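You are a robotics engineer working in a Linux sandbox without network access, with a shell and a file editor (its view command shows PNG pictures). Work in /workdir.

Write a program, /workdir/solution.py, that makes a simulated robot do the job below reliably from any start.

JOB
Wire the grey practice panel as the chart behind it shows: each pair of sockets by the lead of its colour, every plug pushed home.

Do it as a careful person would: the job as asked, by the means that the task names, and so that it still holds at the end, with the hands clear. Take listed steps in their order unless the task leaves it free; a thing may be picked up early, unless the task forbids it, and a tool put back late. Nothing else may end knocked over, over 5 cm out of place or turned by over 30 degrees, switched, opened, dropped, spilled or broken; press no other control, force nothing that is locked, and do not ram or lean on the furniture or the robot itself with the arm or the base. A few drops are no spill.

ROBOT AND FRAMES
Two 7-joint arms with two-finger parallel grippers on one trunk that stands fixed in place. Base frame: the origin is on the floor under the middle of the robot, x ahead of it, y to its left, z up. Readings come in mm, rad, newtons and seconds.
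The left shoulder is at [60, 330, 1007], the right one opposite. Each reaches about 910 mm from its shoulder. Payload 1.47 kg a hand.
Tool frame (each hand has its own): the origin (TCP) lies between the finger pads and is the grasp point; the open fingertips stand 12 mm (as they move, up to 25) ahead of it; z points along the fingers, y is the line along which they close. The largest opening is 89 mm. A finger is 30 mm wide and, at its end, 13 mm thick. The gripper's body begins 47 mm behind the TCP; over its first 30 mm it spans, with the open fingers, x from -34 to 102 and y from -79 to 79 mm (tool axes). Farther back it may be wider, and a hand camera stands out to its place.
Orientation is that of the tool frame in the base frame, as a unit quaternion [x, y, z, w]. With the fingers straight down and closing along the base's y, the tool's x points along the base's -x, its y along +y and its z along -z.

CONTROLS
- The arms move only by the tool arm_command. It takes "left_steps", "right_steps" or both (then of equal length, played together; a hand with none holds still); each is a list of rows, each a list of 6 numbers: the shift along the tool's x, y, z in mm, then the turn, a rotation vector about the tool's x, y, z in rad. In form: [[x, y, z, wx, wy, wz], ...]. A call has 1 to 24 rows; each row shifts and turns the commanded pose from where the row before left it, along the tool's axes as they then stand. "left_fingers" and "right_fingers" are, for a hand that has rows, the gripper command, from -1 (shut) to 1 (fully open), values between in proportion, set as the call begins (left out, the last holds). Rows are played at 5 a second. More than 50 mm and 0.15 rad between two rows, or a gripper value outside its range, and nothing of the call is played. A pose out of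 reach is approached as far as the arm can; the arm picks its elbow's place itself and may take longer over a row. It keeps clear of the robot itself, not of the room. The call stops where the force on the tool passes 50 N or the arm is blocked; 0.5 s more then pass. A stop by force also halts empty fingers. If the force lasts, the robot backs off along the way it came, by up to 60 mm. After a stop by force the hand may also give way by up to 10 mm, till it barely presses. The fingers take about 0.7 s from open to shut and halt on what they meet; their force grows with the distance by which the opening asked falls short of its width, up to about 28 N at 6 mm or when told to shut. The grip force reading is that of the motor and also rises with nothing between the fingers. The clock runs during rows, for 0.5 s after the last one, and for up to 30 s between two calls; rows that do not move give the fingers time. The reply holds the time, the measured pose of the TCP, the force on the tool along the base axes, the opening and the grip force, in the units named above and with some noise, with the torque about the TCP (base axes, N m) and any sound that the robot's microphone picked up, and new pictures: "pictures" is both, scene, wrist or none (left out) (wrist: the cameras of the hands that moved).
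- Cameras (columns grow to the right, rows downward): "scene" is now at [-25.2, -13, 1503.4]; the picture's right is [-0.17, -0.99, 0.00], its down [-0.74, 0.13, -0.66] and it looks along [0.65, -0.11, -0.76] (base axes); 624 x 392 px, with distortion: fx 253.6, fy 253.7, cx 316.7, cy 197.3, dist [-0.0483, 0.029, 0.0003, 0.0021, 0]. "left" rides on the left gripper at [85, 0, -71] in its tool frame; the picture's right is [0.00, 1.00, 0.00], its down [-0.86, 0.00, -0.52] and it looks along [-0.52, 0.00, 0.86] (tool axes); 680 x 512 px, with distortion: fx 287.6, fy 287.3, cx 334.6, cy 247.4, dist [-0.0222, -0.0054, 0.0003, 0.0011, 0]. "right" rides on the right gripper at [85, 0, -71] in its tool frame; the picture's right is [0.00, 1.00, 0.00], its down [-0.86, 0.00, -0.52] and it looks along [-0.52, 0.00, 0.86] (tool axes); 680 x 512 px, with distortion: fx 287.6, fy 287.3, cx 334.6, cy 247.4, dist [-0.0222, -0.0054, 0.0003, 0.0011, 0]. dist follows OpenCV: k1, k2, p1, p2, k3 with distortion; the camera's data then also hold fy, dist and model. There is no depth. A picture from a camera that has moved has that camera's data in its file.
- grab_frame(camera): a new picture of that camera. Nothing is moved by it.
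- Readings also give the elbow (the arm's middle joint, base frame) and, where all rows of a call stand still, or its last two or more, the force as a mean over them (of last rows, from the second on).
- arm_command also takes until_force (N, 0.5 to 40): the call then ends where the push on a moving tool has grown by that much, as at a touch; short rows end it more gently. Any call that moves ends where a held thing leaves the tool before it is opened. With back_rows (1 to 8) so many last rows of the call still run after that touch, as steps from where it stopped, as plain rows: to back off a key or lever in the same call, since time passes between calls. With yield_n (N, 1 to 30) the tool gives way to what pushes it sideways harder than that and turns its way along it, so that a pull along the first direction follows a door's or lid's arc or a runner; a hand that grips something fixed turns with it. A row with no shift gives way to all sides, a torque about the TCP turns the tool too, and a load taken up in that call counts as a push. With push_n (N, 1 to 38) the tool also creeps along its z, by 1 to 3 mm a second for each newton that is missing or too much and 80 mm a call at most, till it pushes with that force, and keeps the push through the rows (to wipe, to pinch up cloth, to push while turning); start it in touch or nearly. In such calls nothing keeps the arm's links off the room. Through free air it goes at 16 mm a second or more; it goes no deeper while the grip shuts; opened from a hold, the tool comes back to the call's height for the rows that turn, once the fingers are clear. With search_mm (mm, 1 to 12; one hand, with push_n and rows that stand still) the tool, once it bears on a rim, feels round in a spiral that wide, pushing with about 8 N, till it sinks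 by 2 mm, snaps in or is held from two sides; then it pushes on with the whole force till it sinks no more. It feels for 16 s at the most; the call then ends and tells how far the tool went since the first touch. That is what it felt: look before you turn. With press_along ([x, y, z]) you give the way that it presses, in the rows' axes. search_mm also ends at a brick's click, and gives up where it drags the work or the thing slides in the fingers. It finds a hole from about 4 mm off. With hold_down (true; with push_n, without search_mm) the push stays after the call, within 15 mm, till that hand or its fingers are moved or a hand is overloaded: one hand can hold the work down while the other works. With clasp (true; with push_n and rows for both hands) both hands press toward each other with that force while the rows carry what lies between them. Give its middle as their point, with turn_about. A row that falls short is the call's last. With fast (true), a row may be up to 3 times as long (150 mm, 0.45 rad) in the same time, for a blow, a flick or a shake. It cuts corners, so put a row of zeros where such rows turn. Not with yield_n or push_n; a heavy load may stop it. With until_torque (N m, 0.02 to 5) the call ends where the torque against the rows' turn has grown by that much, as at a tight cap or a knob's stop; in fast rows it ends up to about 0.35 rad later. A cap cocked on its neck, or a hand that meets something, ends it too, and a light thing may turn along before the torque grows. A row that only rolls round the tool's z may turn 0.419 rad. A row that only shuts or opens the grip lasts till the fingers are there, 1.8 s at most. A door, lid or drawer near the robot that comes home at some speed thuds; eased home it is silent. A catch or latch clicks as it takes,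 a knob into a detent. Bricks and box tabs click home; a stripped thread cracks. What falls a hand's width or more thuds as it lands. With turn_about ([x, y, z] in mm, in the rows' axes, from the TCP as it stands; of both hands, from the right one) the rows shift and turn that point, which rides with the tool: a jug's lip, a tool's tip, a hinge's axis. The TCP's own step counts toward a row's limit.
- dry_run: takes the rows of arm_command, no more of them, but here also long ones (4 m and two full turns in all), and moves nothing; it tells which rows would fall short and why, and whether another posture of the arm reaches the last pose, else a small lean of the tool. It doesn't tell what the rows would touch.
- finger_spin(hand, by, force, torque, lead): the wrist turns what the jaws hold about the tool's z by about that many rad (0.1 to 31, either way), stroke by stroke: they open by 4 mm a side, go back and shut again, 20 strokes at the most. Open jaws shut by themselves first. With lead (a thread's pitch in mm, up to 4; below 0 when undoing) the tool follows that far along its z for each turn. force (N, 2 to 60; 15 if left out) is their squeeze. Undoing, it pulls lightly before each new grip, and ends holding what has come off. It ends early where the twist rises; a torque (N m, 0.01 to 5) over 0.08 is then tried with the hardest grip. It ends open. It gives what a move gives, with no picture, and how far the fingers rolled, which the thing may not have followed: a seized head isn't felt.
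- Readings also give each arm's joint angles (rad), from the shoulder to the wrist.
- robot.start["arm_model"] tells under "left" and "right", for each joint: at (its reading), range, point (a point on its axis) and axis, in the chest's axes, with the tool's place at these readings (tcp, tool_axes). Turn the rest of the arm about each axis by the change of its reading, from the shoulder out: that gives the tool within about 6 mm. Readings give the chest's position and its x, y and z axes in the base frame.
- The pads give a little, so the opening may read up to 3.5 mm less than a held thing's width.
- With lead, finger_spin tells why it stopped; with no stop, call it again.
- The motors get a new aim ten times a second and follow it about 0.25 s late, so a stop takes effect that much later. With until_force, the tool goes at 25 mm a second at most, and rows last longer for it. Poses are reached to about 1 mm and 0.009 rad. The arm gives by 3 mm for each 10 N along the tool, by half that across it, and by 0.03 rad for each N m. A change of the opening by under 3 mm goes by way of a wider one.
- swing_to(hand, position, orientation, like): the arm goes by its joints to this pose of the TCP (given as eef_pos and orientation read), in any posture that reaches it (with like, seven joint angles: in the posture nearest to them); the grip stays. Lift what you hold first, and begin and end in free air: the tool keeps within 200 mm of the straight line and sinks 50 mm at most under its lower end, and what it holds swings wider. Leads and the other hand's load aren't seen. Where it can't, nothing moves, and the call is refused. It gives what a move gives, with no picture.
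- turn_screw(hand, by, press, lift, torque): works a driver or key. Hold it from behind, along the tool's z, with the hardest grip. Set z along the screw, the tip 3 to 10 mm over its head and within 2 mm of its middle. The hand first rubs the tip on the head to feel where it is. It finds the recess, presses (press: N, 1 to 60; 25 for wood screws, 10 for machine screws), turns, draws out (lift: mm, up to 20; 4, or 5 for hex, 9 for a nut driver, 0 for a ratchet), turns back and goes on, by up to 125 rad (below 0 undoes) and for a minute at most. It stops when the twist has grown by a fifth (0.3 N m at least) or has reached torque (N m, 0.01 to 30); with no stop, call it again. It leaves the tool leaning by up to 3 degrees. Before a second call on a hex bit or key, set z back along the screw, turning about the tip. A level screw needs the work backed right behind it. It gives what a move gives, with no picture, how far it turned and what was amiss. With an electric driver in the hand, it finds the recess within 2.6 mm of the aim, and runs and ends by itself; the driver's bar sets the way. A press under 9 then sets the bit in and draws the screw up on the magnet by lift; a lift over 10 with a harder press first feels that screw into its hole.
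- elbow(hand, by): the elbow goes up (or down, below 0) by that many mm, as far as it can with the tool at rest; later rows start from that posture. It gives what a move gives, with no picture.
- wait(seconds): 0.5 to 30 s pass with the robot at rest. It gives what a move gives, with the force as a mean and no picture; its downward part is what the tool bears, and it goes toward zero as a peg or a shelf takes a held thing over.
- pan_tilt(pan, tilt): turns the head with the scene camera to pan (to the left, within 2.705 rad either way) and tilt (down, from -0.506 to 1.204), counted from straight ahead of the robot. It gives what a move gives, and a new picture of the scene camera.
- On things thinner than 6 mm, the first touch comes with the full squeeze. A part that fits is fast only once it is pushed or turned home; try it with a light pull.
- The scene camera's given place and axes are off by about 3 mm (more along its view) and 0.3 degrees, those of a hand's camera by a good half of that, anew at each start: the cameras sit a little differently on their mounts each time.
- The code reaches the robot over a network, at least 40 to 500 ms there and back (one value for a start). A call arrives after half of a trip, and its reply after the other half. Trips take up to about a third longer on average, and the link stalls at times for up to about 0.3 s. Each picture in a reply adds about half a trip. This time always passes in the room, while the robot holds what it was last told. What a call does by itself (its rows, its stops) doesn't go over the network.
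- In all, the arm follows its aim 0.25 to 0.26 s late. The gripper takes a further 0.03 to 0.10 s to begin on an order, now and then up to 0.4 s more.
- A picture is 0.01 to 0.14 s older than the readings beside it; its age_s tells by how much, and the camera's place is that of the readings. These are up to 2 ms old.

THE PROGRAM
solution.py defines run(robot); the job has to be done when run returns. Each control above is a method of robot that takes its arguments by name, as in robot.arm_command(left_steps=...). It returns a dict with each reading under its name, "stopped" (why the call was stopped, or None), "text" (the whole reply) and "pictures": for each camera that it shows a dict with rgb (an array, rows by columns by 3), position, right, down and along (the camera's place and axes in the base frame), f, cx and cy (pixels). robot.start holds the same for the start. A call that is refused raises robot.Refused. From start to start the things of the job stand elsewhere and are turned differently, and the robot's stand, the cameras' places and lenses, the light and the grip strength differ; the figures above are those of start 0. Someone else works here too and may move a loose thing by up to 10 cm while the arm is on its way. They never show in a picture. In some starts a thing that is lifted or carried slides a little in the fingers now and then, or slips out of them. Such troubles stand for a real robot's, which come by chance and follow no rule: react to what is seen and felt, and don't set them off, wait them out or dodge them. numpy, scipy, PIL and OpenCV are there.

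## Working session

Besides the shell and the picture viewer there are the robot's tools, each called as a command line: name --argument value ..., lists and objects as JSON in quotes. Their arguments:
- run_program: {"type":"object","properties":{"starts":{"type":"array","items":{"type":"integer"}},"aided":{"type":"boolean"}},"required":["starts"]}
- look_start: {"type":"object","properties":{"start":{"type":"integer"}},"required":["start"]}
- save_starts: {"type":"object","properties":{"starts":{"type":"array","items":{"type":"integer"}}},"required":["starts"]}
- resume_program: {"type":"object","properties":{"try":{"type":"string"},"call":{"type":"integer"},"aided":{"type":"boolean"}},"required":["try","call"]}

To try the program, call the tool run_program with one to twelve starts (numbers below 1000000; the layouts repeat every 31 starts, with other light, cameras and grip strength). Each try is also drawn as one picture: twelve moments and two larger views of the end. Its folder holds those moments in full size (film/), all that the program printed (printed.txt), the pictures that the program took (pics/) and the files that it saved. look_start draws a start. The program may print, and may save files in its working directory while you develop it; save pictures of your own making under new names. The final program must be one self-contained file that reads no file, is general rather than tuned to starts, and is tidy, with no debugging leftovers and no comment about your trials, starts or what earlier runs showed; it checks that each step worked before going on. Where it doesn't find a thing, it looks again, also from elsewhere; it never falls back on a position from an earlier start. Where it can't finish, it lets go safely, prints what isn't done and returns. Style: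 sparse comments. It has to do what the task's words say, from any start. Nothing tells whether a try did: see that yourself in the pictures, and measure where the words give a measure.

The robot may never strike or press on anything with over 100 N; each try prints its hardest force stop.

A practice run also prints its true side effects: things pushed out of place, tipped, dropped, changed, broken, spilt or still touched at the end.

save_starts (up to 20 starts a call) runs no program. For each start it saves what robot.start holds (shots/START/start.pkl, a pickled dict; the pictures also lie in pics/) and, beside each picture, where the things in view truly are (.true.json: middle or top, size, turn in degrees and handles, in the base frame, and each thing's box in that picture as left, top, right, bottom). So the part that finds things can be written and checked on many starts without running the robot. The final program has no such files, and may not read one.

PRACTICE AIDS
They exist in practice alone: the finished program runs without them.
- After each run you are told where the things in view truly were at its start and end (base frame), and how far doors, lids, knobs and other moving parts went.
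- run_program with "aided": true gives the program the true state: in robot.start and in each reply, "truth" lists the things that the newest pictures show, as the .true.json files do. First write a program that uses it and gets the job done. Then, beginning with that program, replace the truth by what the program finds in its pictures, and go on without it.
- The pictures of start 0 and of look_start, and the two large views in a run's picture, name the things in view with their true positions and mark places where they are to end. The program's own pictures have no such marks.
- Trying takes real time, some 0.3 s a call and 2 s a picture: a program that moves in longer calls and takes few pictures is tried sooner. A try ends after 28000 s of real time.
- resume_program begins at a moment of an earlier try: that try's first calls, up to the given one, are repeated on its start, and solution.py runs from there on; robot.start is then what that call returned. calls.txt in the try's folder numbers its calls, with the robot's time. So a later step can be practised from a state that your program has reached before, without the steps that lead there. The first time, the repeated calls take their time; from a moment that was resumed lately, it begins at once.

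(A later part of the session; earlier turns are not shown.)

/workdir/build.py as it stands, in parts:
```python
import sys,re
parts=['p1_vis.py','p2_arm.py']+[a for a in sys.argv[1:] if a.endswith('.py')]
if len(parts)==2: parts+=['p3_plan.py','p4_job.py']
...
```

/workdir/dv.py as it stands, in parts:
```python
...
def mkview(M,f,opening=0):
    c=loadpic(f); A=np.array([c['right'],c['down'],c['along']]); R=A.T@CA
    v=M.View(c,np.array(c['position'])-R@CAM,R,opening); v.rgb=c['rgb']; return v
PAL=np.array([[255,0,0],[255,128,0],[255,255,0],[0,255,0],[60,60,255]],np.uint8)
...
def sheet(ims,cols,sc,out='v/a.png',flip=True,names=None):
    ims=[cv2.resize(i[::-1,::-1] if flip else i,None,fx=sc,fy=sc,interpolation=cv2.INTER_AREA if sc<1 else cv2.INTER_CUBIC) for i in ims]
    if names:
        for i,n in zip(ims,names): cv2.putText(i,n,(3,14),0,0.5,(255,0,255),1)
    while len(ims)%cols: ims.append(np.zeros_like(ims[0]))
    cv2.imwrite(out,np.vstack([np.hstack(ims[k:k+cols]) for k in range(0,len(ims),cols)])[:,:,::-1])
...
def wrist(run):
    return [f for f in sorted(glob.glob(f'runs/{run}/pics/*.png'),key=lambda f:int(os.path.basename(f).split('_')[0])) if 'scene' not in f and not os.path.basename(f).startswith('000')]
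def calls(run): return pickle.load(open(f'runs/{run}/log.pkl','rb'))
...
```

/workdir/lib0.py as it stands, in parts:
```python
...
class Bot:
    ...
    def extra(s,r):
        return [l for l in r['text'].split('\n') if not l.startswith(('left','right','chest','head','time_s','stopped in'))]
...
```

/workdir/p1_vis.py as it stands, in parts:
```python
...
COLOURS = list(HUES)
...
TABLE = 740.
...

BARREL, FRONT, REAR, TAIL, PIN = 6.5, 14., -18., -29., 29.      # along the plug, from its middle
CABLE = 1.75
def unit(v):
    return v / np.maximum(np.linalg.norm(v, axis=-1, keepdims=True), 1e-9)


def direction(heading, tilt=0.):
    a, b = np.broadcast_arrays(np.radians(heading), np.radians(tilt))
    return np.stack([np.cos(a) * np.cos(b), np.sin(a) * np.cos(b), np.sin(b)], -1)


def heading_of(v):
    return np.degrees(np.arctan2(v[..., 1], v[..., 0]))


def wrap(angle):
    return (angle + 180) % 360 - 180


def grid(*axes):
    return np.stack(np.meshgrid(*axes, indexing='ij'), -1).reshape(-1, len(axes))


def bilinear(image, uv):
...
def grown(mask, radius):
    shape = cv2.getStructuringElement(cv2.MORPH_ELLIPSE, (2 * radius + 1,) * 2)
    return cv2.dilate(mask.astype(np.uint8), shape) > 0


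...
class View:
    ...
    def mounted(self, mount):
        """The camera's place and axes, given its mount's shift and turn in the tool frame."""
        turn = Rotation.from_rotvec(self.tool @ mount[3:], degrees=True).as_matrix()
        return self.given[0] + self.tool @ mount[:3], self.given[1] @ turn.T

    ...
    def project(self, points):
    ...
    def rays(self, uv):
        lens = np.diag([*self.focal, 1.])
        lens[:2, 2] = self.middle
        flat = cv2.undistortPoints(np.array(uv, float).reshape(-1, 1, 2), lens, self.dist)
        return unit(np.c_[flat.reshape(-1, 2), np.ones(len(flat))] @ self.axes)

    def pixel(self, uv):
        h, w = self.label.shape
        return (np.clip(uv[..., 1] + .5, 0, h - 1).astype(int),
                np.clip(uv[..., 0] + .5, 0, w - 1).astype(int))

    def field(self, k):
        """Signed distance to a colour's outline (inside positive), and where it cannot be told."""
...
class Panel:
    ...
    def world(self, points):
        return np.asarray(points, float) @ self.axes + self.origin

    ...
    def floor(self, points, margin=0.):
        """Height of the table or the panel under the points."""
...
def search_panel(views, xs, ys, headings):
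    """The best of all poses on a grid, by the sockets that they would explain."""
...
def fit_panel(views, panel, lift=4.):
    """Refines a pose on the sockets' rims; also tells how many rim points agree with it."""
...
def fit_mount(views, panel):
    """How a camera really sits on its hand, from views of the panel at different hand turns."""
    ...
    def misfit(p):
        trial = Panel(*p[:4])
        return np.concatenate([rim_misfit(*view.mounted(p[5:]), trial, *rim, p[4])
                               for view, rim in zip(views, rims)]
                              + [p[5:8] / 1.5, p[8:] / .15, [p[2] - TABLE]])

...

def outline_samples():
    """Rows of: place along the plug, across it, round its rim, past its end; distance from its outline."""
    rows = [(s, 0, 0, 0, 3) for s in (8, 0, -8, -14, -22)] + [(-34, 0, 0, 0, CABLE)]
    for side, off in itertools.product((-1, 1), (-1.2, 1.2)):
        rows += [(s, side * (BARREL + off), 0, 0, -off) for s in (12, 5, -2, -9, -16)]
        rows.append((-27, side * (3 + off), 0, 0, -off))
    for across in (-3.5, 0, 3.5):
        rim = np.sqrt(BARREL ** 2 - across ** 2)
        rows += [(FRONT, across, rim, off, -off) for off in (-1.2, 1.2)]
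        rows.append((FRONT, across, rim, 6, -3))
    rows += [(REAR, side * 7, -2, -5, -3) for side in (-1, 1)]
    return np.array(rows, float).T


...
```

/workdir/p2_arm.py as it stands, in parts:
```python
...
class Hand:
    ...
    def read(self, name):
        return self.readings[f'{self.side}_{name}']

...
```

View /workdir/v/a.png

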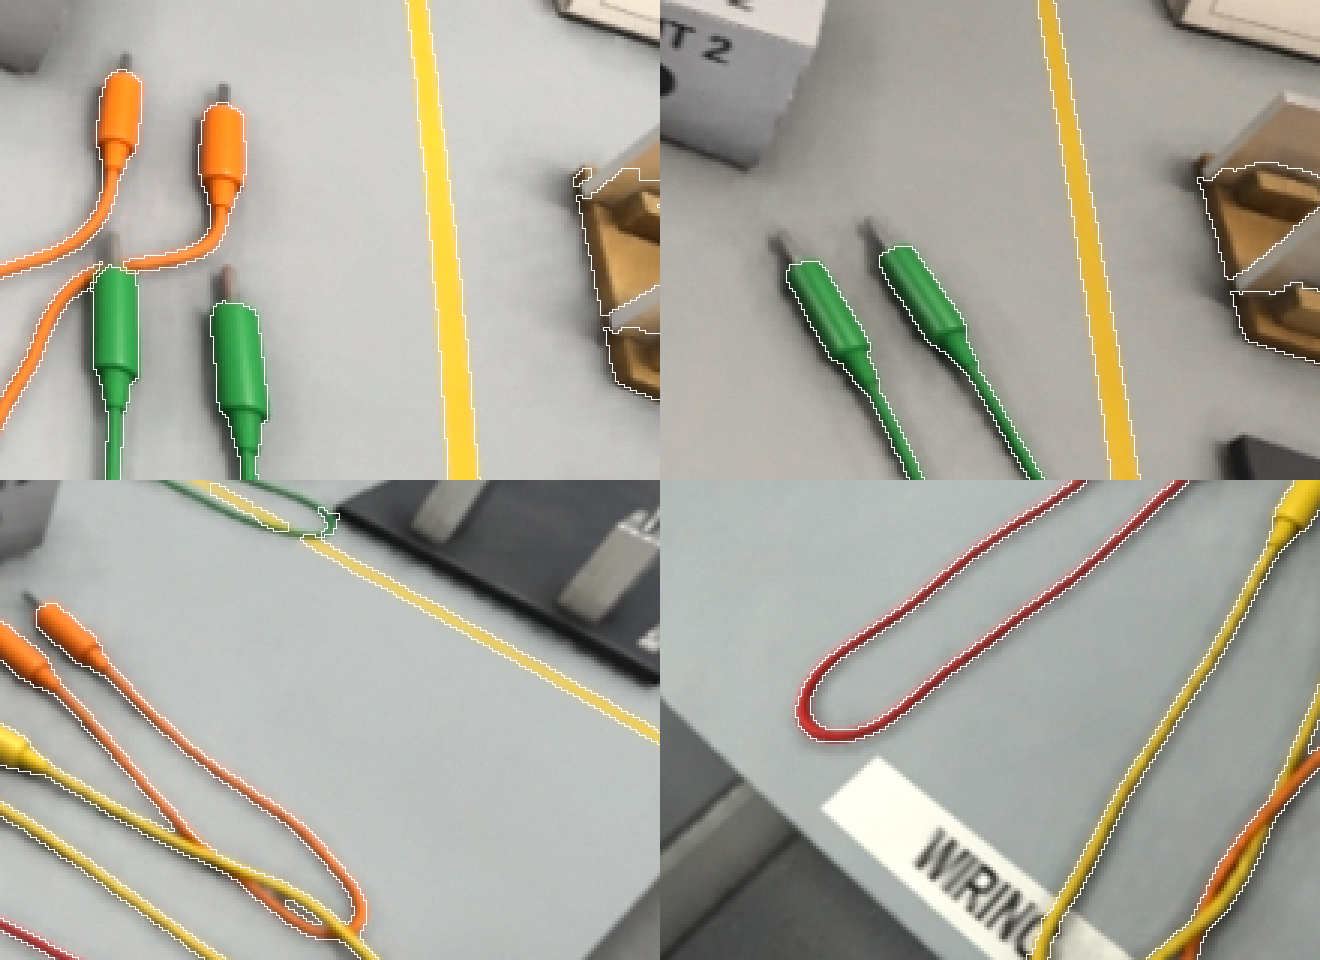

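```bash
cd /workdir; python3 - <<'E'
s=open('p1_vis.py').read()
s=s.replace("p[8:] / .15, [p[2] - TABLE]])","p[8:] / .15, [10 * (p[2] - TABLE)]])")
s=s.replace("BARREL, FRONT, REAR, TAIL, PIN = 6.5, 14., -18., -29., 29.","BARREL, FRONT, REAR, TAIL, PIN = 6.5, 13., -19., -29., 29.")
a=s.index("def outline_samples")
s=s[:a]+'''def find_tapes(views, panel):
    """The yellow lines on the table left and right of the panel, each as a point and its normal."""
    spots = np.concatenate([view.on_table(view.label == COLOURS.index('yellow'))[1] for view in views])
    local, tapes = panel.local(spots), []
    for side in (-1, 1):
        near = (np.abs(local[:, 1] - side * 330) < 170) & (np.abs(local[:, 0] + 50) < 220)
        best = (70, None)
        for heading in np.arange(-12, 12.1, .25):
            normal = direction(heading + 90)
            cells = np.unique(np.c_[spots[near] @ normal // 4, local[near, 0] // 4], axis=0)
            places, counts = np.unique(cells[:, 0], return_counts=True)
            counts = np.convolve(counts, [.5, 1, .5])[1:-1] if len(counts) else counts
            if len(counts) and counts.max() > best[0]:
                across = spots[near] @ normal
                on_line = np.abs(across - 4 * places[counts.argmax()] - 2) < 8
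                best = (counts.max(), (normal * across[on_line].mean(), normal))
        if best[1]:
            tapes.append(best[1])
    return tapes


def outline_samples():
    """Rows of: place along the plug, across it, round its rim, past its end; distance from its outline."""
    rows = [(s, 0, 0, 0, 3) for s in (9, 0, -9, -17)] + [(-34, 0, 0, 0, CABLE), (FRONT, 0, BARREL, 6, -3)]
    rows += [(REAR, side * 7.5, -2, -5, -3) for side in (-1, 1)]
    for off in (-1.2, 1.2):
        for side in (-1, 1):
            rows += [(s, side * (BARREL + off), 0, 0, -off) for s in (11, 4, -3, -10, -17)]
            rows.append((-27, side * (3 + off), 0, 0, -off))
        rows += [(FRONT, b, np.sqrt(BARREL ** 2 - b ** 2), off, -off) for b in (-3.5, 0, 3.5)]
    return np.array(rows, float).T


OUTLINE = outline_samples()


def outline_misfit(view, k, centre, axis, count=None):
    """Misfit of plugs' outlines to a colour's outline, and which of the samples can be judged."""
    along, across, rim, past, expected = OUTLINE[:, :count]
    sight = unit(centre - view.origin)
    side = unit(np.cross(axis, sight))
    ahead = np.cross(sight, side)
    facing = np.abs((axis * sight).sum(-1, keepdims=True))
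    length = np.sqrt(1 - np.minimum(facing ** 2, 1))
    round_rim = np.cross(axis, side)
    round_rim = round_rim * np.sign((round_rim * ahead).sum(-1, keepdims=True))
    basis = np.stack([axis, side, round_rim, ahead], -2)
    uv, depth = view.project(centre[..., None, :] + OUTLINE[:4, :count].T @ basis)

    # Seen from its end, the barrel covers some of what is behind it.
    cap = facing * np.sqrt(np.maximum(BARREL ** 2 - across ** 2, 0))
    covered = np.minimum(BARREL - np.abs(across), (along - REAR) * length + rim * facing + past + cap)
    expected = np.where(along <= REAR, np.clip(covered, expected, 3), expected)

    signed, unsure = view.field(k)
    distance = np.clip((bilinear(signed, uv) - .3) * depth / view.focal[0], -3, 3)
    return (distance - expected) * np.minimum(280 / depth, 1), ~unsure[view.pixel(uv)]


def outline_score(views, k, centre, axis, count=None, slack=2.5):
    """From 1 for a plug that fits every outline down to -1; unseen parts count for little."""
    total = weight = 0
    for view in views:
        misfit, known = outline_misfit(view, k, centre, axis, count)
        total = total + (known * (1 - 2 * np.minimum(misfit ** 2 / slack, 1))).sum(-1)
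        weight = weight + (.25 + .75 * known).sum(-1)
    return total / weight


class Plug:
    def __init__(self, colour, centre, axis, score=0.):
        self.colour, self.centre, self.axis, self.score = colour, centre, axis, score
        self.heading = float(heading_of(axis))
        self.tilt = float(np.degrees(np.arcsin(axis[2])))

    def at(self, along):
        return self.centre + np.multiply.outer(along, self.axis)

    def distance(self, points, back=TAIL):
        along = np.clip((points - self.centre) @ self.axis, back, FRONT)
        return np.linalg.norm(points - self.at(along), axis=-1)

    def refitted(self, views, hold=(.05,) * 5):
        """The pose that best fits the views; hold weighs moves ahead, aside and up, then turn and tilt."""
        left = direction(self.heading + 90)
        frame = np.array([self.axis, left, np.cross(self.axis, left)])

        def pose(p):
            return self.centre + p[..., :3] @ frame, unit(self.axis + p[..., 3:] @ frame[1:] / 20)

        def misfit(p):
            parts = [np.multiply(*outline_misfit(view, self.colour, *pose(p))) for view in views]
            return np.concatenate(parts, -1)

        p, stiffness = np.zeros(5), np.diag(np.square(hold))
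        for _ in range(15):
            here, *near = misfit(p + np.r_[np.zeros((1, 5)), .3 * np.eye(5), -.3 * np.eye(5)])
            slopes = np.clip((np.array(near[:5]) - near[5:]) / .6, -2.5, 2.5)
            weighted = slopes / (1 + (here / .9) ** 2)
            step = np.linalg.solve(weighted @ slopes.T + stiffness + .2 * np.eye(5),
                                   weighted @ here + stiffness @ p)
            p = p - np.clip(step, -2, 2)
            if np.abs(step).max() < .03:
                break
        centre, axis = pose(p)
        return Plug(self.colour, centre, axis, float(outline_score(views, self.colour, centre, axis)))


def behind_panel(view, panel, points):
    steps = np.array([12, 25, 45, 70, 100])[:, None, None]
    on_the_way = points + steps * unit(view.origin - points)
    return (on_the_way[..., 2] < panel.floor(on_the_way, -3)).any(0)


def find_leads(views, panel):
    """For each colour, the points in space that the views agree on."""
    points = panel.world(grid(np.arange(-291, 150, 3.), np.arange(-400, 400, 3.), np.arange(2, 128, 3.)))
    points = points[points[:, 2] > panel.floor(points)]
    seen = []
    for view in views:
        bits = sum(grown(view.label == k, 1).astype(np.uint8) << k for k in range(len(COLOURS)))
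        found = np.where(view.hidden, 128, bits)[view.pixel(view.project(points)[0])]
        beside = np.nonzero((found == 0) & (panel.local(points)[:, 0] > 0) & (points[:, 2] < TABLE + 25))[0]
        found[beside] = 128 * behind_panel(view, panel, points[beside])
        keep = found > 0
        points, seen = points[keep], [earlier[keep] for earlier in seen + [found]]
    return [points[sum((found >> k) & 1 for found in seen) >= 2] for k in range(len(COLOURS))]


def find_plugs(views, panel, k, points):
    """A colour's plugs, best first, tried wherever its points lie in a part as thick as a plug."""
    widths = []
    for view in views:
        uv, depth = view.project(points)
        pixel, (signed, unsure) = view.pixel(uv), view.field(k)
        width = signed[pixel] * depth / view.focal[0]
        widest = cv2.dilate(signed, np.ones((25, 25), np.uint8))[pixel] * depth / view.focal[0]
        widths.append(np.where(unsure[pixel] | (widest > 17), 0, np.clip(width, 0, BARREL)))
    widths = np.sort(widths, 0)
    rank = np.where(widths[-2] > 3, widths.sum(0), 0)
    turns = grid(np.arange(0, 360, 12.), [-70, -45, -25, -10, 0, 10, 25, 45, 70], np.arange(-15, 10, 4.))
    axes = direction(turns[:, 0], turns[:, 1])
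    plugs = []
    for _ in range(14):
        if not rank.any():
            break
        seed = points[rank.argmax()]
        rank[np.linalg.norm(points - seed, axis=1) < 13] = 0
        clear = [view for view in views if not behind_panel(view, panel, seed[None])[0]]
        if len(clear) < 2:
            continue
        centres = seed - turns[:, 2:] * axes
        likely = np.argsort(-outline_score(clear, k, centres, axes, count=8, slack=12))[:120]
        best = likely[outline_score(clear, k, centres[likely], axes[likely], slack=8).argmax()]
        plug = Plug(k, centres[best], axes[best]).refitted(clear)
        if plug.score > .35 and plug.centre[2] > TABLE + 3.5:
            plugs.append(plug)
            if plug.score > .65:
                rank[plug.distance(points) < 11] = 0
    plugs.sort(key=lambda plug: -plug.score)
    return [plug for i, plug in enumerate(plugs)
            if all(other.distance(plug.centre) > 9 for other in plugs[:i])]
'''
s=s.replace('''    def pixel(self, uv):''','''    def on_table(self, mask):
        """The pixels of a mask, and where their sight lines meet the table."""
        pixels = np.nonzero(mask)
        rays = self.rays(np.r_[np.c_[pixels[1], pixels[0]], [self.middle]])[:-1]
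        return pixels, self.origin + rays * (TABLE - self.origin[2]) / np.minimum(rays[:, 2:], -1e-3)

    def hide_tapes(self, tapes):
        yellowish = np.isin(self.label, [COLOURS.index('yellow'), COLOURS.index('orange')])
        (rows, cols), spots = self.on_table(yellowish)
        for point, normal in tapes:
            on_tape = np.abs((spots - point) @ normal) < 7.5
            self.hidden[rows[on_tape], cols[on_tape]] = True
            self.label[rows[on_tape], cols[on_tape]] = -1

    def pixel(self, uv):''')
open('p1_vis.py','w').write(s)
E
cat > t7.py <<'E'
import p1_vis as M, time
from dv import *
np.set_printoptions(suppress=True,precision=1,linewidth=200)
ims=[]; RES=[]
for s in (3,16,12,18):
  F=wrist(f'010_start{s}'); C,_=calls(f'010_start{s}')
  tr=[t for _,_,r in C for t in r.get('truth') or []]
  for fs in (F[1:6],F[7:12]):
    vs=[mkview(M,f) for f in fs]
    sc,p=M.search_panel(vs[1:3],np.arange(450,720,2.5),np.arange(-300,300,2.5),np.arange(-8,9,1.))
    m,q,res=M.fit_mount(vs[1:],p)
    for v in vs: v.origin,v.axes=v.mounted(m)
    V=vs[1:4]
    p,n=M.fit_panel(V,q)
    t=time.time(); tp=M.find_tapes(V,p); t0=time.time()-t
    for v in vs: v.hide_tapes(tp)
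    t=time.time(); cl=M.find_leads(V,p); t1=time.time()-t
    t=time.time(); pl=[M.find_plugs(V,p,k,cl[k]) for k in range(5)]; t2=time.time()-t
    print(s,q.world([65,0,0]),[len(c) for c in cl],'%.1f %.1f %.1f'%(t0,t1,t2),[(round(a@b),round(float(M.heading_of(b))-90,1)) for a,b in tp])
    o=''; E=[]
    for k in range(5):
        T=[t for t in tr if t['name']==M.COLOURS[k]+' plug']
        for g in pl[k]:
            t=min(T,key=lambda t:np.linalg.norm(g.centre-t['centre'])) if T else None
            o+=f" {M.COLOURS[k][0]}{g.score:.2f}/{np.linalg.norm((g.centre-t['centre'])[:2]):.1f}/{g.centre[2]-746.5:.1f}/{M.wrap(g.heading-t['yaw']-90):.0f}/{g.tilt:.0f}" if t else ' ?'
            E.append((g.centre-t['centre'])@g.axis)
            if g.score>.8:
                for v in vs[3:]:
                    r,kn=M.outline_misfit(v,k,g.centre,g.axis); RES.append(np.where(kn,r,np.nan))
    print('   ',o,'ax %.1f'%np.median(E))
print(np.c_[M.OUTLINE.T,np.nanmedian(RES,0)][[4,5,6,7,8,9,12,13,20,21,23,24,27,28,35,36]])
E
python3 t7.py
```

```text
3 [ 656.  -162.   741.2] [847, 6770, 2594, 769, 2803] 1.6 0.9 3.5 [(-402, 0.2), (157, 0.0)]
     r0.86/1.8/0.9/0/0 r0.82/1.4/0.9/0/1 o0.95/1.6/0.9/0/0 o0.92/1.7/0.9/-0/0 o0.40/308.8/0.6/-80/-22 y0.94/1.6/0.8/0/1 y0.93/1.3/0.9/-0/1 y0.45/359.2/22.5/28/-26 y0.42/395.0/4.7/-132/10 y0.39/438.0/51.5/40/-17 g0.81/1.9/0.9/-1/-0 g0.78/2.2/1.0/-1/-0 b0.83/1.8/1.4/-0/2 b0.82/1.8/0.7/2/-1 b0.72/251.8/25.3/-101/25 b0.54/267.2/48.1/76/-25 ax -1.3
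3 [ 656.7 -162.7  739.7] [902, 5935, 2972, 818, 7276] 1.6 0.9 2.9 [(-402, 0.2), (157, -0.2)]
     r0.87/0.4/-1.0/0/-0 r0.86/1.2/-0.7/1/-1 o0.93/0.9/-0.9/-0/-0 o0.92/0.7/-0.6/-1/-0 o0.51/478.2/41.1/-129/25 y0.93/0.6/-1.0/-0/-0 y0.93/0.9/-1.0/1/-0 y0.45/432.0/38.7/39/-29 g0.81/1.3/-0.4/-1/1 g0.78/1.3/-0.5/-1/1 b0.84/1.1/0.1/-0/2 b0.82/1.0/-0.4/0/1 b0.56/254.6/21.8/79/-25 b0.45/255.0/53.5/-105/27 b0.39/6.6/9.8/34/-46 ax -0.9
16 [634.3  91.8 740. ] [949, 7552, 3611, 1542, 13631] 1.8 1.1 3.4 [(-198, -0.2), (354, 0.0)]
     r0.91/1.3/-0.6/-0/-1 r0.88/1.0/-0.6/0/-1 o0.94/0.5/-0.6/0/-1 o0.94/0.7/-0.5/0/1 y0.92/1.3/-0.6/0/0 y0.90/0.9/-0.5/0/0 g0.78/1.0/0.9/-4/-3 g0.76/1.8/-1.4/-5/-5 b0.86/1.0/-0.4/1/-0 b0.84/1.0/-0.6/1/-1 b0.62/303.7/22.2/34/-28 ax -0.7
16 [634.2  91.9 740. ] [960, 7372, 3555, 1693, 15300] 2.1 0.9 2.8 [(-198, -0.2), (355, 0.0)]
     r0.89/1.2/-0.6/0/-1 r0.89/0.9/-0.6/0/-0 o0.94/0.6/-0.4/0/-1 o0.93/0.3/-0.5/1/-0 y0.94/1.2/-0.4/1/1 y0.92/0.6/-0.7/1/-0 g0.83/1.1/-0.6/-4/-3 g0.77/0.9/1.1/0/2 g0.38/8.7/9.5/43/44 b0.89/1.1/-0.6/1/-1 b0.85/0.9/-0.4/1/1 b0.69/325.2/26.8/-142/24 b0.61/305.4/21.1/38/-25 ax -0.5
12 [696.  -80.6 740. ] [960, 5470, 2887, 1309, 16583] 2.0 0.9 3.5 [(-399, 0.0), (158, -0.2)]
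     r0.87/1.4/-0.7/0/-1 r0.84/1.6/-0.6/0/-0 o0.92/1.9/-0.0/-1/-2 o0.90/1.8/-0.3/-1/-1 o0.44/116.8/10.1/106/48 o0.43/111.2/27.4/127/45 y0.92/1.8/-0.7/-0/-0 y0.91/1.9/-0.3/-0/1 g0.72/1.9/0.3/0/-0 g0.70/1.6/-0.3/-3/-3 b0.82/1.6/-0.7/0/-0 b0.81/2.1/-0.6/0/-1 ax -1.8
12 [697.1 -80.1 740. ] [991, 2276, 3127, 1336, 16292] 2.5 1.0 3.6 [(-402, 0.2), (158, -0.2)]
     r0.86/0.8/-0.7/-0/-0 r0.86/1.0/-0.7/0/0 o0.92/1.1/0.0/-1/-1 o0.90/1.2/-0.4/-2/-2 y0.93/1.2/-0.5/-1/0 y0.93/1.3/-0.5/-1/-0 g0.73/1.6/-0.1/-2/-1 g0.70/1.8/0.7/-1/-1 b0.81/1.0/-0.7/-0/-0 b0.80/0.9/-0.8/-0/-0 ax -0.7
18 [689.9  57.9 741. ] [1004, 6536, 3410, 1464, 16086] 2.1 0.8 3.4 [(-254, 0.2), (305, 0.0)]
     r0.84/2.4/0.3/-0/-1 r0.82/1.9/0.5/-0/-0 o0.91/0.7/0.7/0/0 y0.92/1.7/0.8/-0/0 y0.91/1.3/0.7/-0/-0 g0.80/1.4/1.2/34/27 g0.58/3.6/-1.5/2/-0 g0.50/16.1/11.7/47/28 g0.46/28.2/22.2/91/42 b0.82/2.3/0.5/0/-1 b0.77/2.2/0.5/-0/0 ax -1.2
18 [690.5  58.4 740. ] [1021, 7175, 3540, 1388, 16675] 1.4 0.7 2.8 [(-247, -0.2), (306, 0.0)]
     r0.87/1.5/-0.7/-1/-1 r0.86/1.4/-0.7/-0/-1 o0.90/1.5/-0.5/-0/0 o0.90/0.5/-0.7/-1/-0 y0.93/0.9/-0.6/-1/-1 y0.91/1.4/-0.5/-0/-0 g0.75/4.1/-0.3/104/41 g0.51/3.8/1.9/16/11 g0.35/22.8/16.2/80/43 b0.81/1.5/-0.6/-0/-1 b0.76/0.9/-0.6/0/-1 b0.66/330.6/21.3/59/-23 b0.65/294.5/20.9/56/-28 ax -0.5
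[[-34.    0.    0.    0.    1.8  -0.3]
 [ 13.    0.    6.5   6.   -3.    0. ]
 [-19.   -7.5  -2.   -5.   -3.    0. ]
 [-19.    7.5  -2.   -5.   -3.    0. ]
 [ 11.   -5.3   0.    0.    1.2  -0.3]
 [  4.   -5.3   0.    0.    1.2  -0.2]
 [-17.   -5.3   0.    0.    1.2  -0.5]
 [-27.   -1.8   0.    0.    1.2  -0.2]
 [ 13.   -3.5   5.5  -1.2   1.2  -0. ]
 [ 13.    0.    6.5  -1.2   1.2  -0. ]
 [ 11.   -7.7   0.    0.   -1.2  -0.2]
 [  4.   -7.7   0.    0.   -1.2  -0.1]
 [-17.   -7.7   0.    0.   -1.2  -0.3]
 [-27.   -4.2   0.    0.   -1.2  -0. ]
 [ 13.   -3.5   5.5   1.2  -1.2   0.2]
 [ 13.    0.    6.5   1.2  -1.2   0.1]]
```

```bash
cd /workdir; python3 - <<'E'
s=open('p1_vis.py').read()
a=s.index("def find_leads")
s=s[:a]+'''def ridge(view, k):
    """Pixels on the middle lines of a colour's patches, with the patches' half widths."""
    inside = cv2.GaussianBlur(np.maximum(view.field(k)[0], 0), (0, 0), .8)
    found = []
    for axis in (0, 1):
        before, after = np.roll(inside, 1, axis), np.roll(inside, -1, axis)
        bend = 2 * inside - before - after
        rows, cols = np.nonzero((inside >= before) & (inside > after) & (bend > .15)
                                & (view.label == k) & ~view.hidden)
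        uv = np.c_[cols, rows].astype(float)
        uv[:, 1 - axis] += ((after - before) / 2)[rows, cols] / bend[rows, cols]
        found.append(np.c_[uv, inside[rows, cols]][(rows + cols) % 2 == 0])
    found = np.concatenate(found)
    return found[:, :2], found[:, 2]


def trace_lead(views, panel, k, within):
    """Points on a lead's middle line that the views agree on, and its radius at each."""
    heights = np.arange(TABLE + 1, TABLE + 150, 1.)
    points, radii = [np.zeros((0, 3))], [np.zeros(0)]
    for view in views:
        uv, half = ridge(view, k)
        rays = view.rays(uv)
        rays, half = rays[rays[:, 2] < -.2], half[rays[:, 2] < -.2]
        trial = view.origin + rays[:, None] * ((heights - view.origin[2]) / rays[:, 2:])[..., None]
        radius = half[:, None] * ((trial - view.origin) @ view.axes[2]) / view.focal[0]
        allowed = (heights > panel.floor(trial)) & within(trial) & (radius < 11)
        score, matches = -.008 * (trial[..., 2] - TABLE), 0
        for other in views:
            if other is not view:
                uv, depth = other.project(trial)
                signed, unsure = other.field(k)
                inside = bilinear(signed, uv)
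                known = ~unsure[other.pixel(uv)]
                low = allowed & known & (heights < TABLE + 20) & (inside < -.5)
                known[low] = ~behind_panel(other, panel, trial[low])
                allowed &= ~known | (inside > -.8)
                matches = matches + known
                score = score + known * (1 + np.minimum(inside * depth / other.focal[0], radius + 1))
        score = np.where(allowed & (matches > 0), score, -9)
        rows = np.nonzero(score.max(1, initial=-9) > 0)[0]
        best = score[rows].argmax(1)
        points.append(trial[rows, best])
        radii.append(radius[rows, best])
    points, radii = np.concatenate(points), np.concatenate(radii)
    if len(points) < 12:
        return points[:0], radii[:0]
    apart, near = cKDTree(points).query(points, 12)
    close = (apart < 5)[..., None]
    keep = close.sum((1, 2)) >= 4
    return ((points[near] * close).sum(1) / close.sum(1))[keep], radii[keep]


def plug_near(views, panel, k, seed):
    """The plug that best explains the outlines about a point; one lying flat is the likelier."""
    views = [view for view in views if not behind_panel(view, panel, seed[None])[0]]
    if len(views) < 2:
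        return None
    turns = grid(np.arange(0, 360, 12.), [-70, -45, -25, -10, 0, 10, 25, 45, 70], np.arange(-15, 10, 4.))
    axes = direction(turns[:, 0], turns[:, 1])
    centres = seed - turns[:, 2:] * axes
    rough = outline_score(views, k, centres, axes, count=8, slack=12)
    fits = []
    for group in (turns[:, 1] == 0, turns[:, 1] != 0):
        likely = np.argsort(-rough - 9 * group)[:60]
        best = likely[outline_score(views, k, centres[likely], axes[likely], slack=8).argmax()]
        hold = (.05, .05, .05, .05, 1.5 if turns[best, 1] == 0 else .05)
        fits.append(Plug(k, centres[best], axes[best]).refitted(views, hold))
        if fits[0].score > .8:
            break
    return max(fits, key=Plug.merit)


def find_plugs(views, panel, k, points, radii, count):
    """Up to count plugs of a colour, tried wherever its lead is as thick as a plug."""
    rank = np.where(radii > 3.4, 9 - np.abs(radii - BARREL), 0)
    plugs = []
    for _ in range(8):
        if not rank.any():
            break
        seed = points[rank.argmax()]
        rank[np.linalg.norm(points - seed, axis=1) < 12] = 0
        plug = plug_near(views, panel, k, seed)
        if plug and plug.merit() > .35 and plug.centre[2] > TABLE + 3:
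            plugs.append(plug)
            if plug.merit() > .6:
                rank[plug.distance(points) < 11] = 0
    distinct = []
    for plug in sorted(plugs, key=Plug.merit, reverse=True):
        if all(other.distance(plug.centre) > 9 for other in distinct):
            distinct.append(plug)
    return distinct[:count]
'''
s=s.replace('''    def at(self, along):''','''    def merit(self):
        return self.score - .004 * abs(self.tilt)

    def at(self, along):''')
s=s.replace('''        flat = cv2.undistortPoints(np.array(uv, float).reshape(-1, 1, 2), lens, self.dist)
        return unit(np.c_[flat.reshape(-1, 2), np.ones(len(flat))] @ self.axes)''','''        if not len(uv):
            return np.zeros((0, 3))
        flat = cv2.undistortPoints(np.array(uv, float).reshape(-1, 1, 2), lens, self.dist)
        return unit(np.c_[flat.reshape(-1, 2), np.ones(len(flat))] @ self.axes)''')
s=s.replace("self.rays(np.r_[np.c_[pixels[1], pixels[0]], [self.middle]])[:-1]","self.rays(np.c_[pixels[1], pixels[0]])")
s=s.replace("distance = np.clip((bilinear(signed, uv) - .3)","distance = np.clip((bilinear(signed, uv) - .1)")
s=s.replace("for heading in np.arange(-12, 12.1, .25):","for heading in np.arange(-8, 8.1, .4):")
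s=s.replace("best = (counts.max(), (normal * across[on_line].mean(), normal))","best = (counts.max(), (normal * across[on_line].mean(), side * normal))")
s=s.replace("each as a point and its normal","each as a point and its outward normal")
s=s.replace("""    steps = np.array([12, 25, 45, 70, 100])[:, None, None]
    on_the_way = points + steps * unit(view.origin - points)
    return (on_the_way[..., 2] < panel.floor(on_the_way, -3)).any(0)""","""    on_the_way = points + np.array([12, 25, 45, 70, 100])[:, None, None] * unit(view.origin - points)
    return (on_the_way[..., 2] < panel.floor(on_the_way, -3)).any(0)""")
open('p1_vis.py','w').write(s)
E
cat >> dv.py <<'E'
def mapimg(M,panel,clouds,plugs=(),extra=None,sc=1.5):
    W,H=int(700*sc),int(420*sc); im=np.full((H+int(150*sc),W,3),40,np.uint8)
    def px(P):
        q=panel.local(np.array(P,float)); return (int((350-q[1])*sc),int((130-q[0])*sc))
    def pz(P):
        q=panel.local(np.array(P,float)); return (int((350-q[1])*sc),H+int((145-q[2])*sc))
    for x0,x1 in((0,65),(65,130)): cv2.rectangle(im,px(panel.world([x0,180,0])),px(panel.world([x1,-180,0])),(150,150,150),1)
    cv2.line(im,(0,H+int(145*sc)),(W,H+int(145*sc)),(150,150,150),1)
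    for k,c in enumerate(clouds):
        for P in c:
            col=tuple(int(v) for v in PAL[k])
            cv2.circle(im,px(P),1 if P[2]<747 else 2,col,-1); cv2.circle(im,pz(P),1,col,-1)
    for g in plugs:
        cv2.line(im,px(g.at(-29.)),px(g.at(29.)),(255,255,255),1); cv2.circle(im,px(g.at(29.)),3,(255,0,255),-1)
        cv2.putText(im,'%.2f'%g.score,px(g.at(40.)),0,.4,(255,255,255),1)
    if extra: extra(im,px)
    return im
E
cat > t7.py <<'E'
import p1_vis as M, time
from dv import *
np.set_printoptions(suppress=True,precision=1,linewidth=200)
ims=[]; RES=[]
for s in (3,16,12,18):
  F=wrist(f'010_start{s}'); C,_=calls(f'010_start{s}')
  tr=[t for _,_,r in C for t in r.get('truth') or []]
  for fs in (F[1:6],F[7:12]):
    vs=[mkview(M,f) for f in fs]
    sc,p=M.search_panel(vs[1:3],np.arange(450,720,2.5),np.arange(-300,300,2.5),np.arange(-8,9,1.))
    m,q,res=M.fit_mount(vs[1:],p)
    for v in vs: v.origin,v.axes=v.mounted(m)
    V=vs[1:4]
    p,n=M.fit_panel(V,q)
    t=time.time(); tp=M.find_tapes(V,p); t0=time.time()-t
    for v in vs: v.hide_tapes(tp)
    within=lambda P: np.all([(P-a)@b<15 for a,b in tp],0)
    t=time.time(); cl=[M.trace_lead(V,p,k,within) for k in range(5)]; t1=time.time()-t
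    t=time.time(); pl=[M.find_plugs(V,p,k,*cl[k],5) for k in range(5)]; t2=time.time()-t
    print(s,q.world([65,0,0]),[len(c[0]) for c in cl],'%.1f %.1f %.1f'%(t0,t1,t2),np.percentile(np.concatenate([c[0][c[1]<2.5,2] for c in cl]),[5,50,90,97]))
    o=''; E=[]
    for k in range(5):
        T=[t for t in tr if t['name']==M.COLOURS[k]+' plug']
        for g in pl[k]:
            t=min(T,key=lambda t:np.linalg.norm(g.centre-t['centre'])) if T else None
            o+=f" {M.COLOURS[k][0]}{g.score:.2f}/{np.linalg.norm((g.centre-t['centre'])[:2]):.1f}/{g.centre[2]-746.5:.1f}/{M.wrap(g.heading-t['yaw']-90):.0f}/{g.tilt:.0f}" if t else ' ?'
            E.append((g.centre-t['centre'])@g.axis)
    print('   ',o,'ax %.1f'%np.median(E))
    if fs[0].endswith('right.png'): ims.append(mapimg(M,p,[c[0] for c in cl],sum(pl,[]),sc=1))
sheet(ims,2,1,flip=False)
E
python3 t7.py
```

```text
3 [ 656.  -162.   741.2] [600, 816, 666, 421, 646] 0.5 0.4 1.1 [743.  744.5 748.8 826.8]
     r0.93/1.7/1.0/0/0 r0.90/1.3/1.0/0/1 r0.52/324.4/136.6/46/-13 o0.95/1.5/1.0/0/0 o0.93/1.6/0.9/-0/0 o0.54/196.0/85.6/110/21 y0.96/1.5/0.8/0/1 y0.94/1.2/0.9/-0/1 g0.89/1.8/1.0/-1/0 g0.87/2.1/1.0/-1/-0 b0.90/1.6/1.0/1/0 b0.90/1.5/1.4/1/1 ax -1.3
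3 [ 656.7 -162.7  739.7] [637, 713, 627, 334, 632] 0.8 0.4 1.1 [741.3 743.1 746.2 784.1]
     r0.93/0.3/-0.9/0/-0 r0.92/1.1/-0.5/1/-0 r0.59/328.3/134.1/31/-13 o0.92/0.6/-0.6/-1/0 o0.91/0.8/-0.8/-0/0 y0.93/0.8/-0.8/1/0 y0.93/0.4/-1.0/-0/0 g0.89/1.2/-0.4/-1/0 g0.88/1.2/-0.2/-1/0 b0.91/1.1/0.2/0/1 b0.90/0.9/-0.3/1/1 ax -0.7
16 [634.3  91.8 740. ] [708, 692, 701, 507, 576] 0.7 0.4 0.9 [741.2 742.  745.6 768. ]
     r0.94/1.2/-0.4/-0/0 r0.94/1.0/-0.4/0/-0 o0.91/0.4/-0.4/0/-0 o0.91/0.7/-0.4/0/0 y0.88/1.2/-0.5/0/0 y0.86/0.8/-0.3/0/0 g0.85/1.1/1.2/-1/0 g0.84/1.2/-0.5/-1/-0 b0.92/1.0/-0.2/1/0 b0.92/1.0/-0.3/1/-0 ax -0.6
16 [634.2  91.9 740. ] [665, 711, 706, 596, 651] 0.6 0.4 1.0 [741.6 742.  745.8 770.1]
     r0.95/0.9/-0.5/0/-0 r0.94/1.1/-0.5/-0/-0 o0.93/0.3/-0.4/1/-0 o0.93/0.7/-0.3/0/-0 y0.92/1.1/-0.3/1/0 y0.89/0.5/-0.6/1/0 g0.91/0.5/0.1/-1/0 g0.85/0.7/1.1/-1/0 b0.95/1.0/-0.4/1/-0 b0.92/0.8/-0.3/1/0 ax -0.4
12 [696.  -80.6 740. ] [730, 603, 655, 470, 680] 0.6 0.4 0.8 [741.5 742.  745.4 751.2]
     r0.94/1.3/-0.5/0/-0 r0.92/1.6/-0.4/0/0 o0.93/2.0/0.3/-0/-0 o0.91/1.8/-0.1/-0/0 o0.40/115.4/45.3/84/0 y0.93/1.7/-0.5/-0/-0 y0.93/1.8/-0.3/0/1 g0.84/1.4/-0.1/-1/0 g0.81/1.8/-0.1/-1/-1 b0.91/1.5/-0.5/-0/0 b0.91/2.0/-0.4/0/-0 ax -1.7
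12 [697.1 -80.1 740. ] [718, 576, 658, 413, 668] 0.6 0.4 0.7 [741.  741.9 745.2 747.8]
     r0.93/0.8/-0.5/-0/0 r0.93/1.0/-0.6/0/0 o0.92/1.2/0.3/-0/-0 o0.92/1.3/-0.1/-0/-0 y0.95/1.1/-0.4/-1/1 y0.94/1.3/-0.3/-1/0 g0.84/1.6/0.1/-1/-0 g0.80/1.7/0.9/0/1 b0.90/0.9/-0.6/-0/0 b0.89/1.0/-0.5/-0/0 ax -0.6
18 [689.9  57.9 741. ] [632, 749, 758, 279, 597] 0.6 0.4 1.4 [742.3 743.4 747.8 826. ]
     r0.91/2.3/0.6/-0/-0 r0.90/1.8/0.6/-0/-0 o0.92/0.6/0.8/0/0 o0.90/1.2/1.1/-1/-0 o0.38/193.3/51.4/101/1 y0.93/1.6/0.8/-0/0 y0.91/1.2/0.8/0/0 g0.90/0.8/0.0/-1/-0 g0.61/1.7/0.0/1/-0 g0.55/8.5/6.4/38/26 b0.91/2.3/0.7/0/0 b0.88/2.2/0.6/-0/0 ax -1.3
18 [690.5  58.4 740. ] [660, 746, 707, 303, 610] 0.6 0.5 1.3 [741.7 742.3 746.3 823.4]
     r0.93/1.5/-0.5/-1/-0 r0.92/1.4/-0.5/-0/-0 r0.61/306.3/136.8/162/16 o0.92/1.5/-0.4/-0/0 o0.91/0.5/-0.4/-0/0 o0.44/186.7/57.4/100/1 o0.41/194.7/47.0/98/1 o0.44/163.1/87.2/115/21 y0.93/0.8/-0.5/-1/-0 y0.92/1.4/-0.4/0/-0 g0.88/0.2/-1.4/-1/-0 g0.59/1.2/-1.1/2/0 b0.89/1.4/-0.4/-0/-0 b0.87/0.8/-0.3/-0/0 ax -0.8
```

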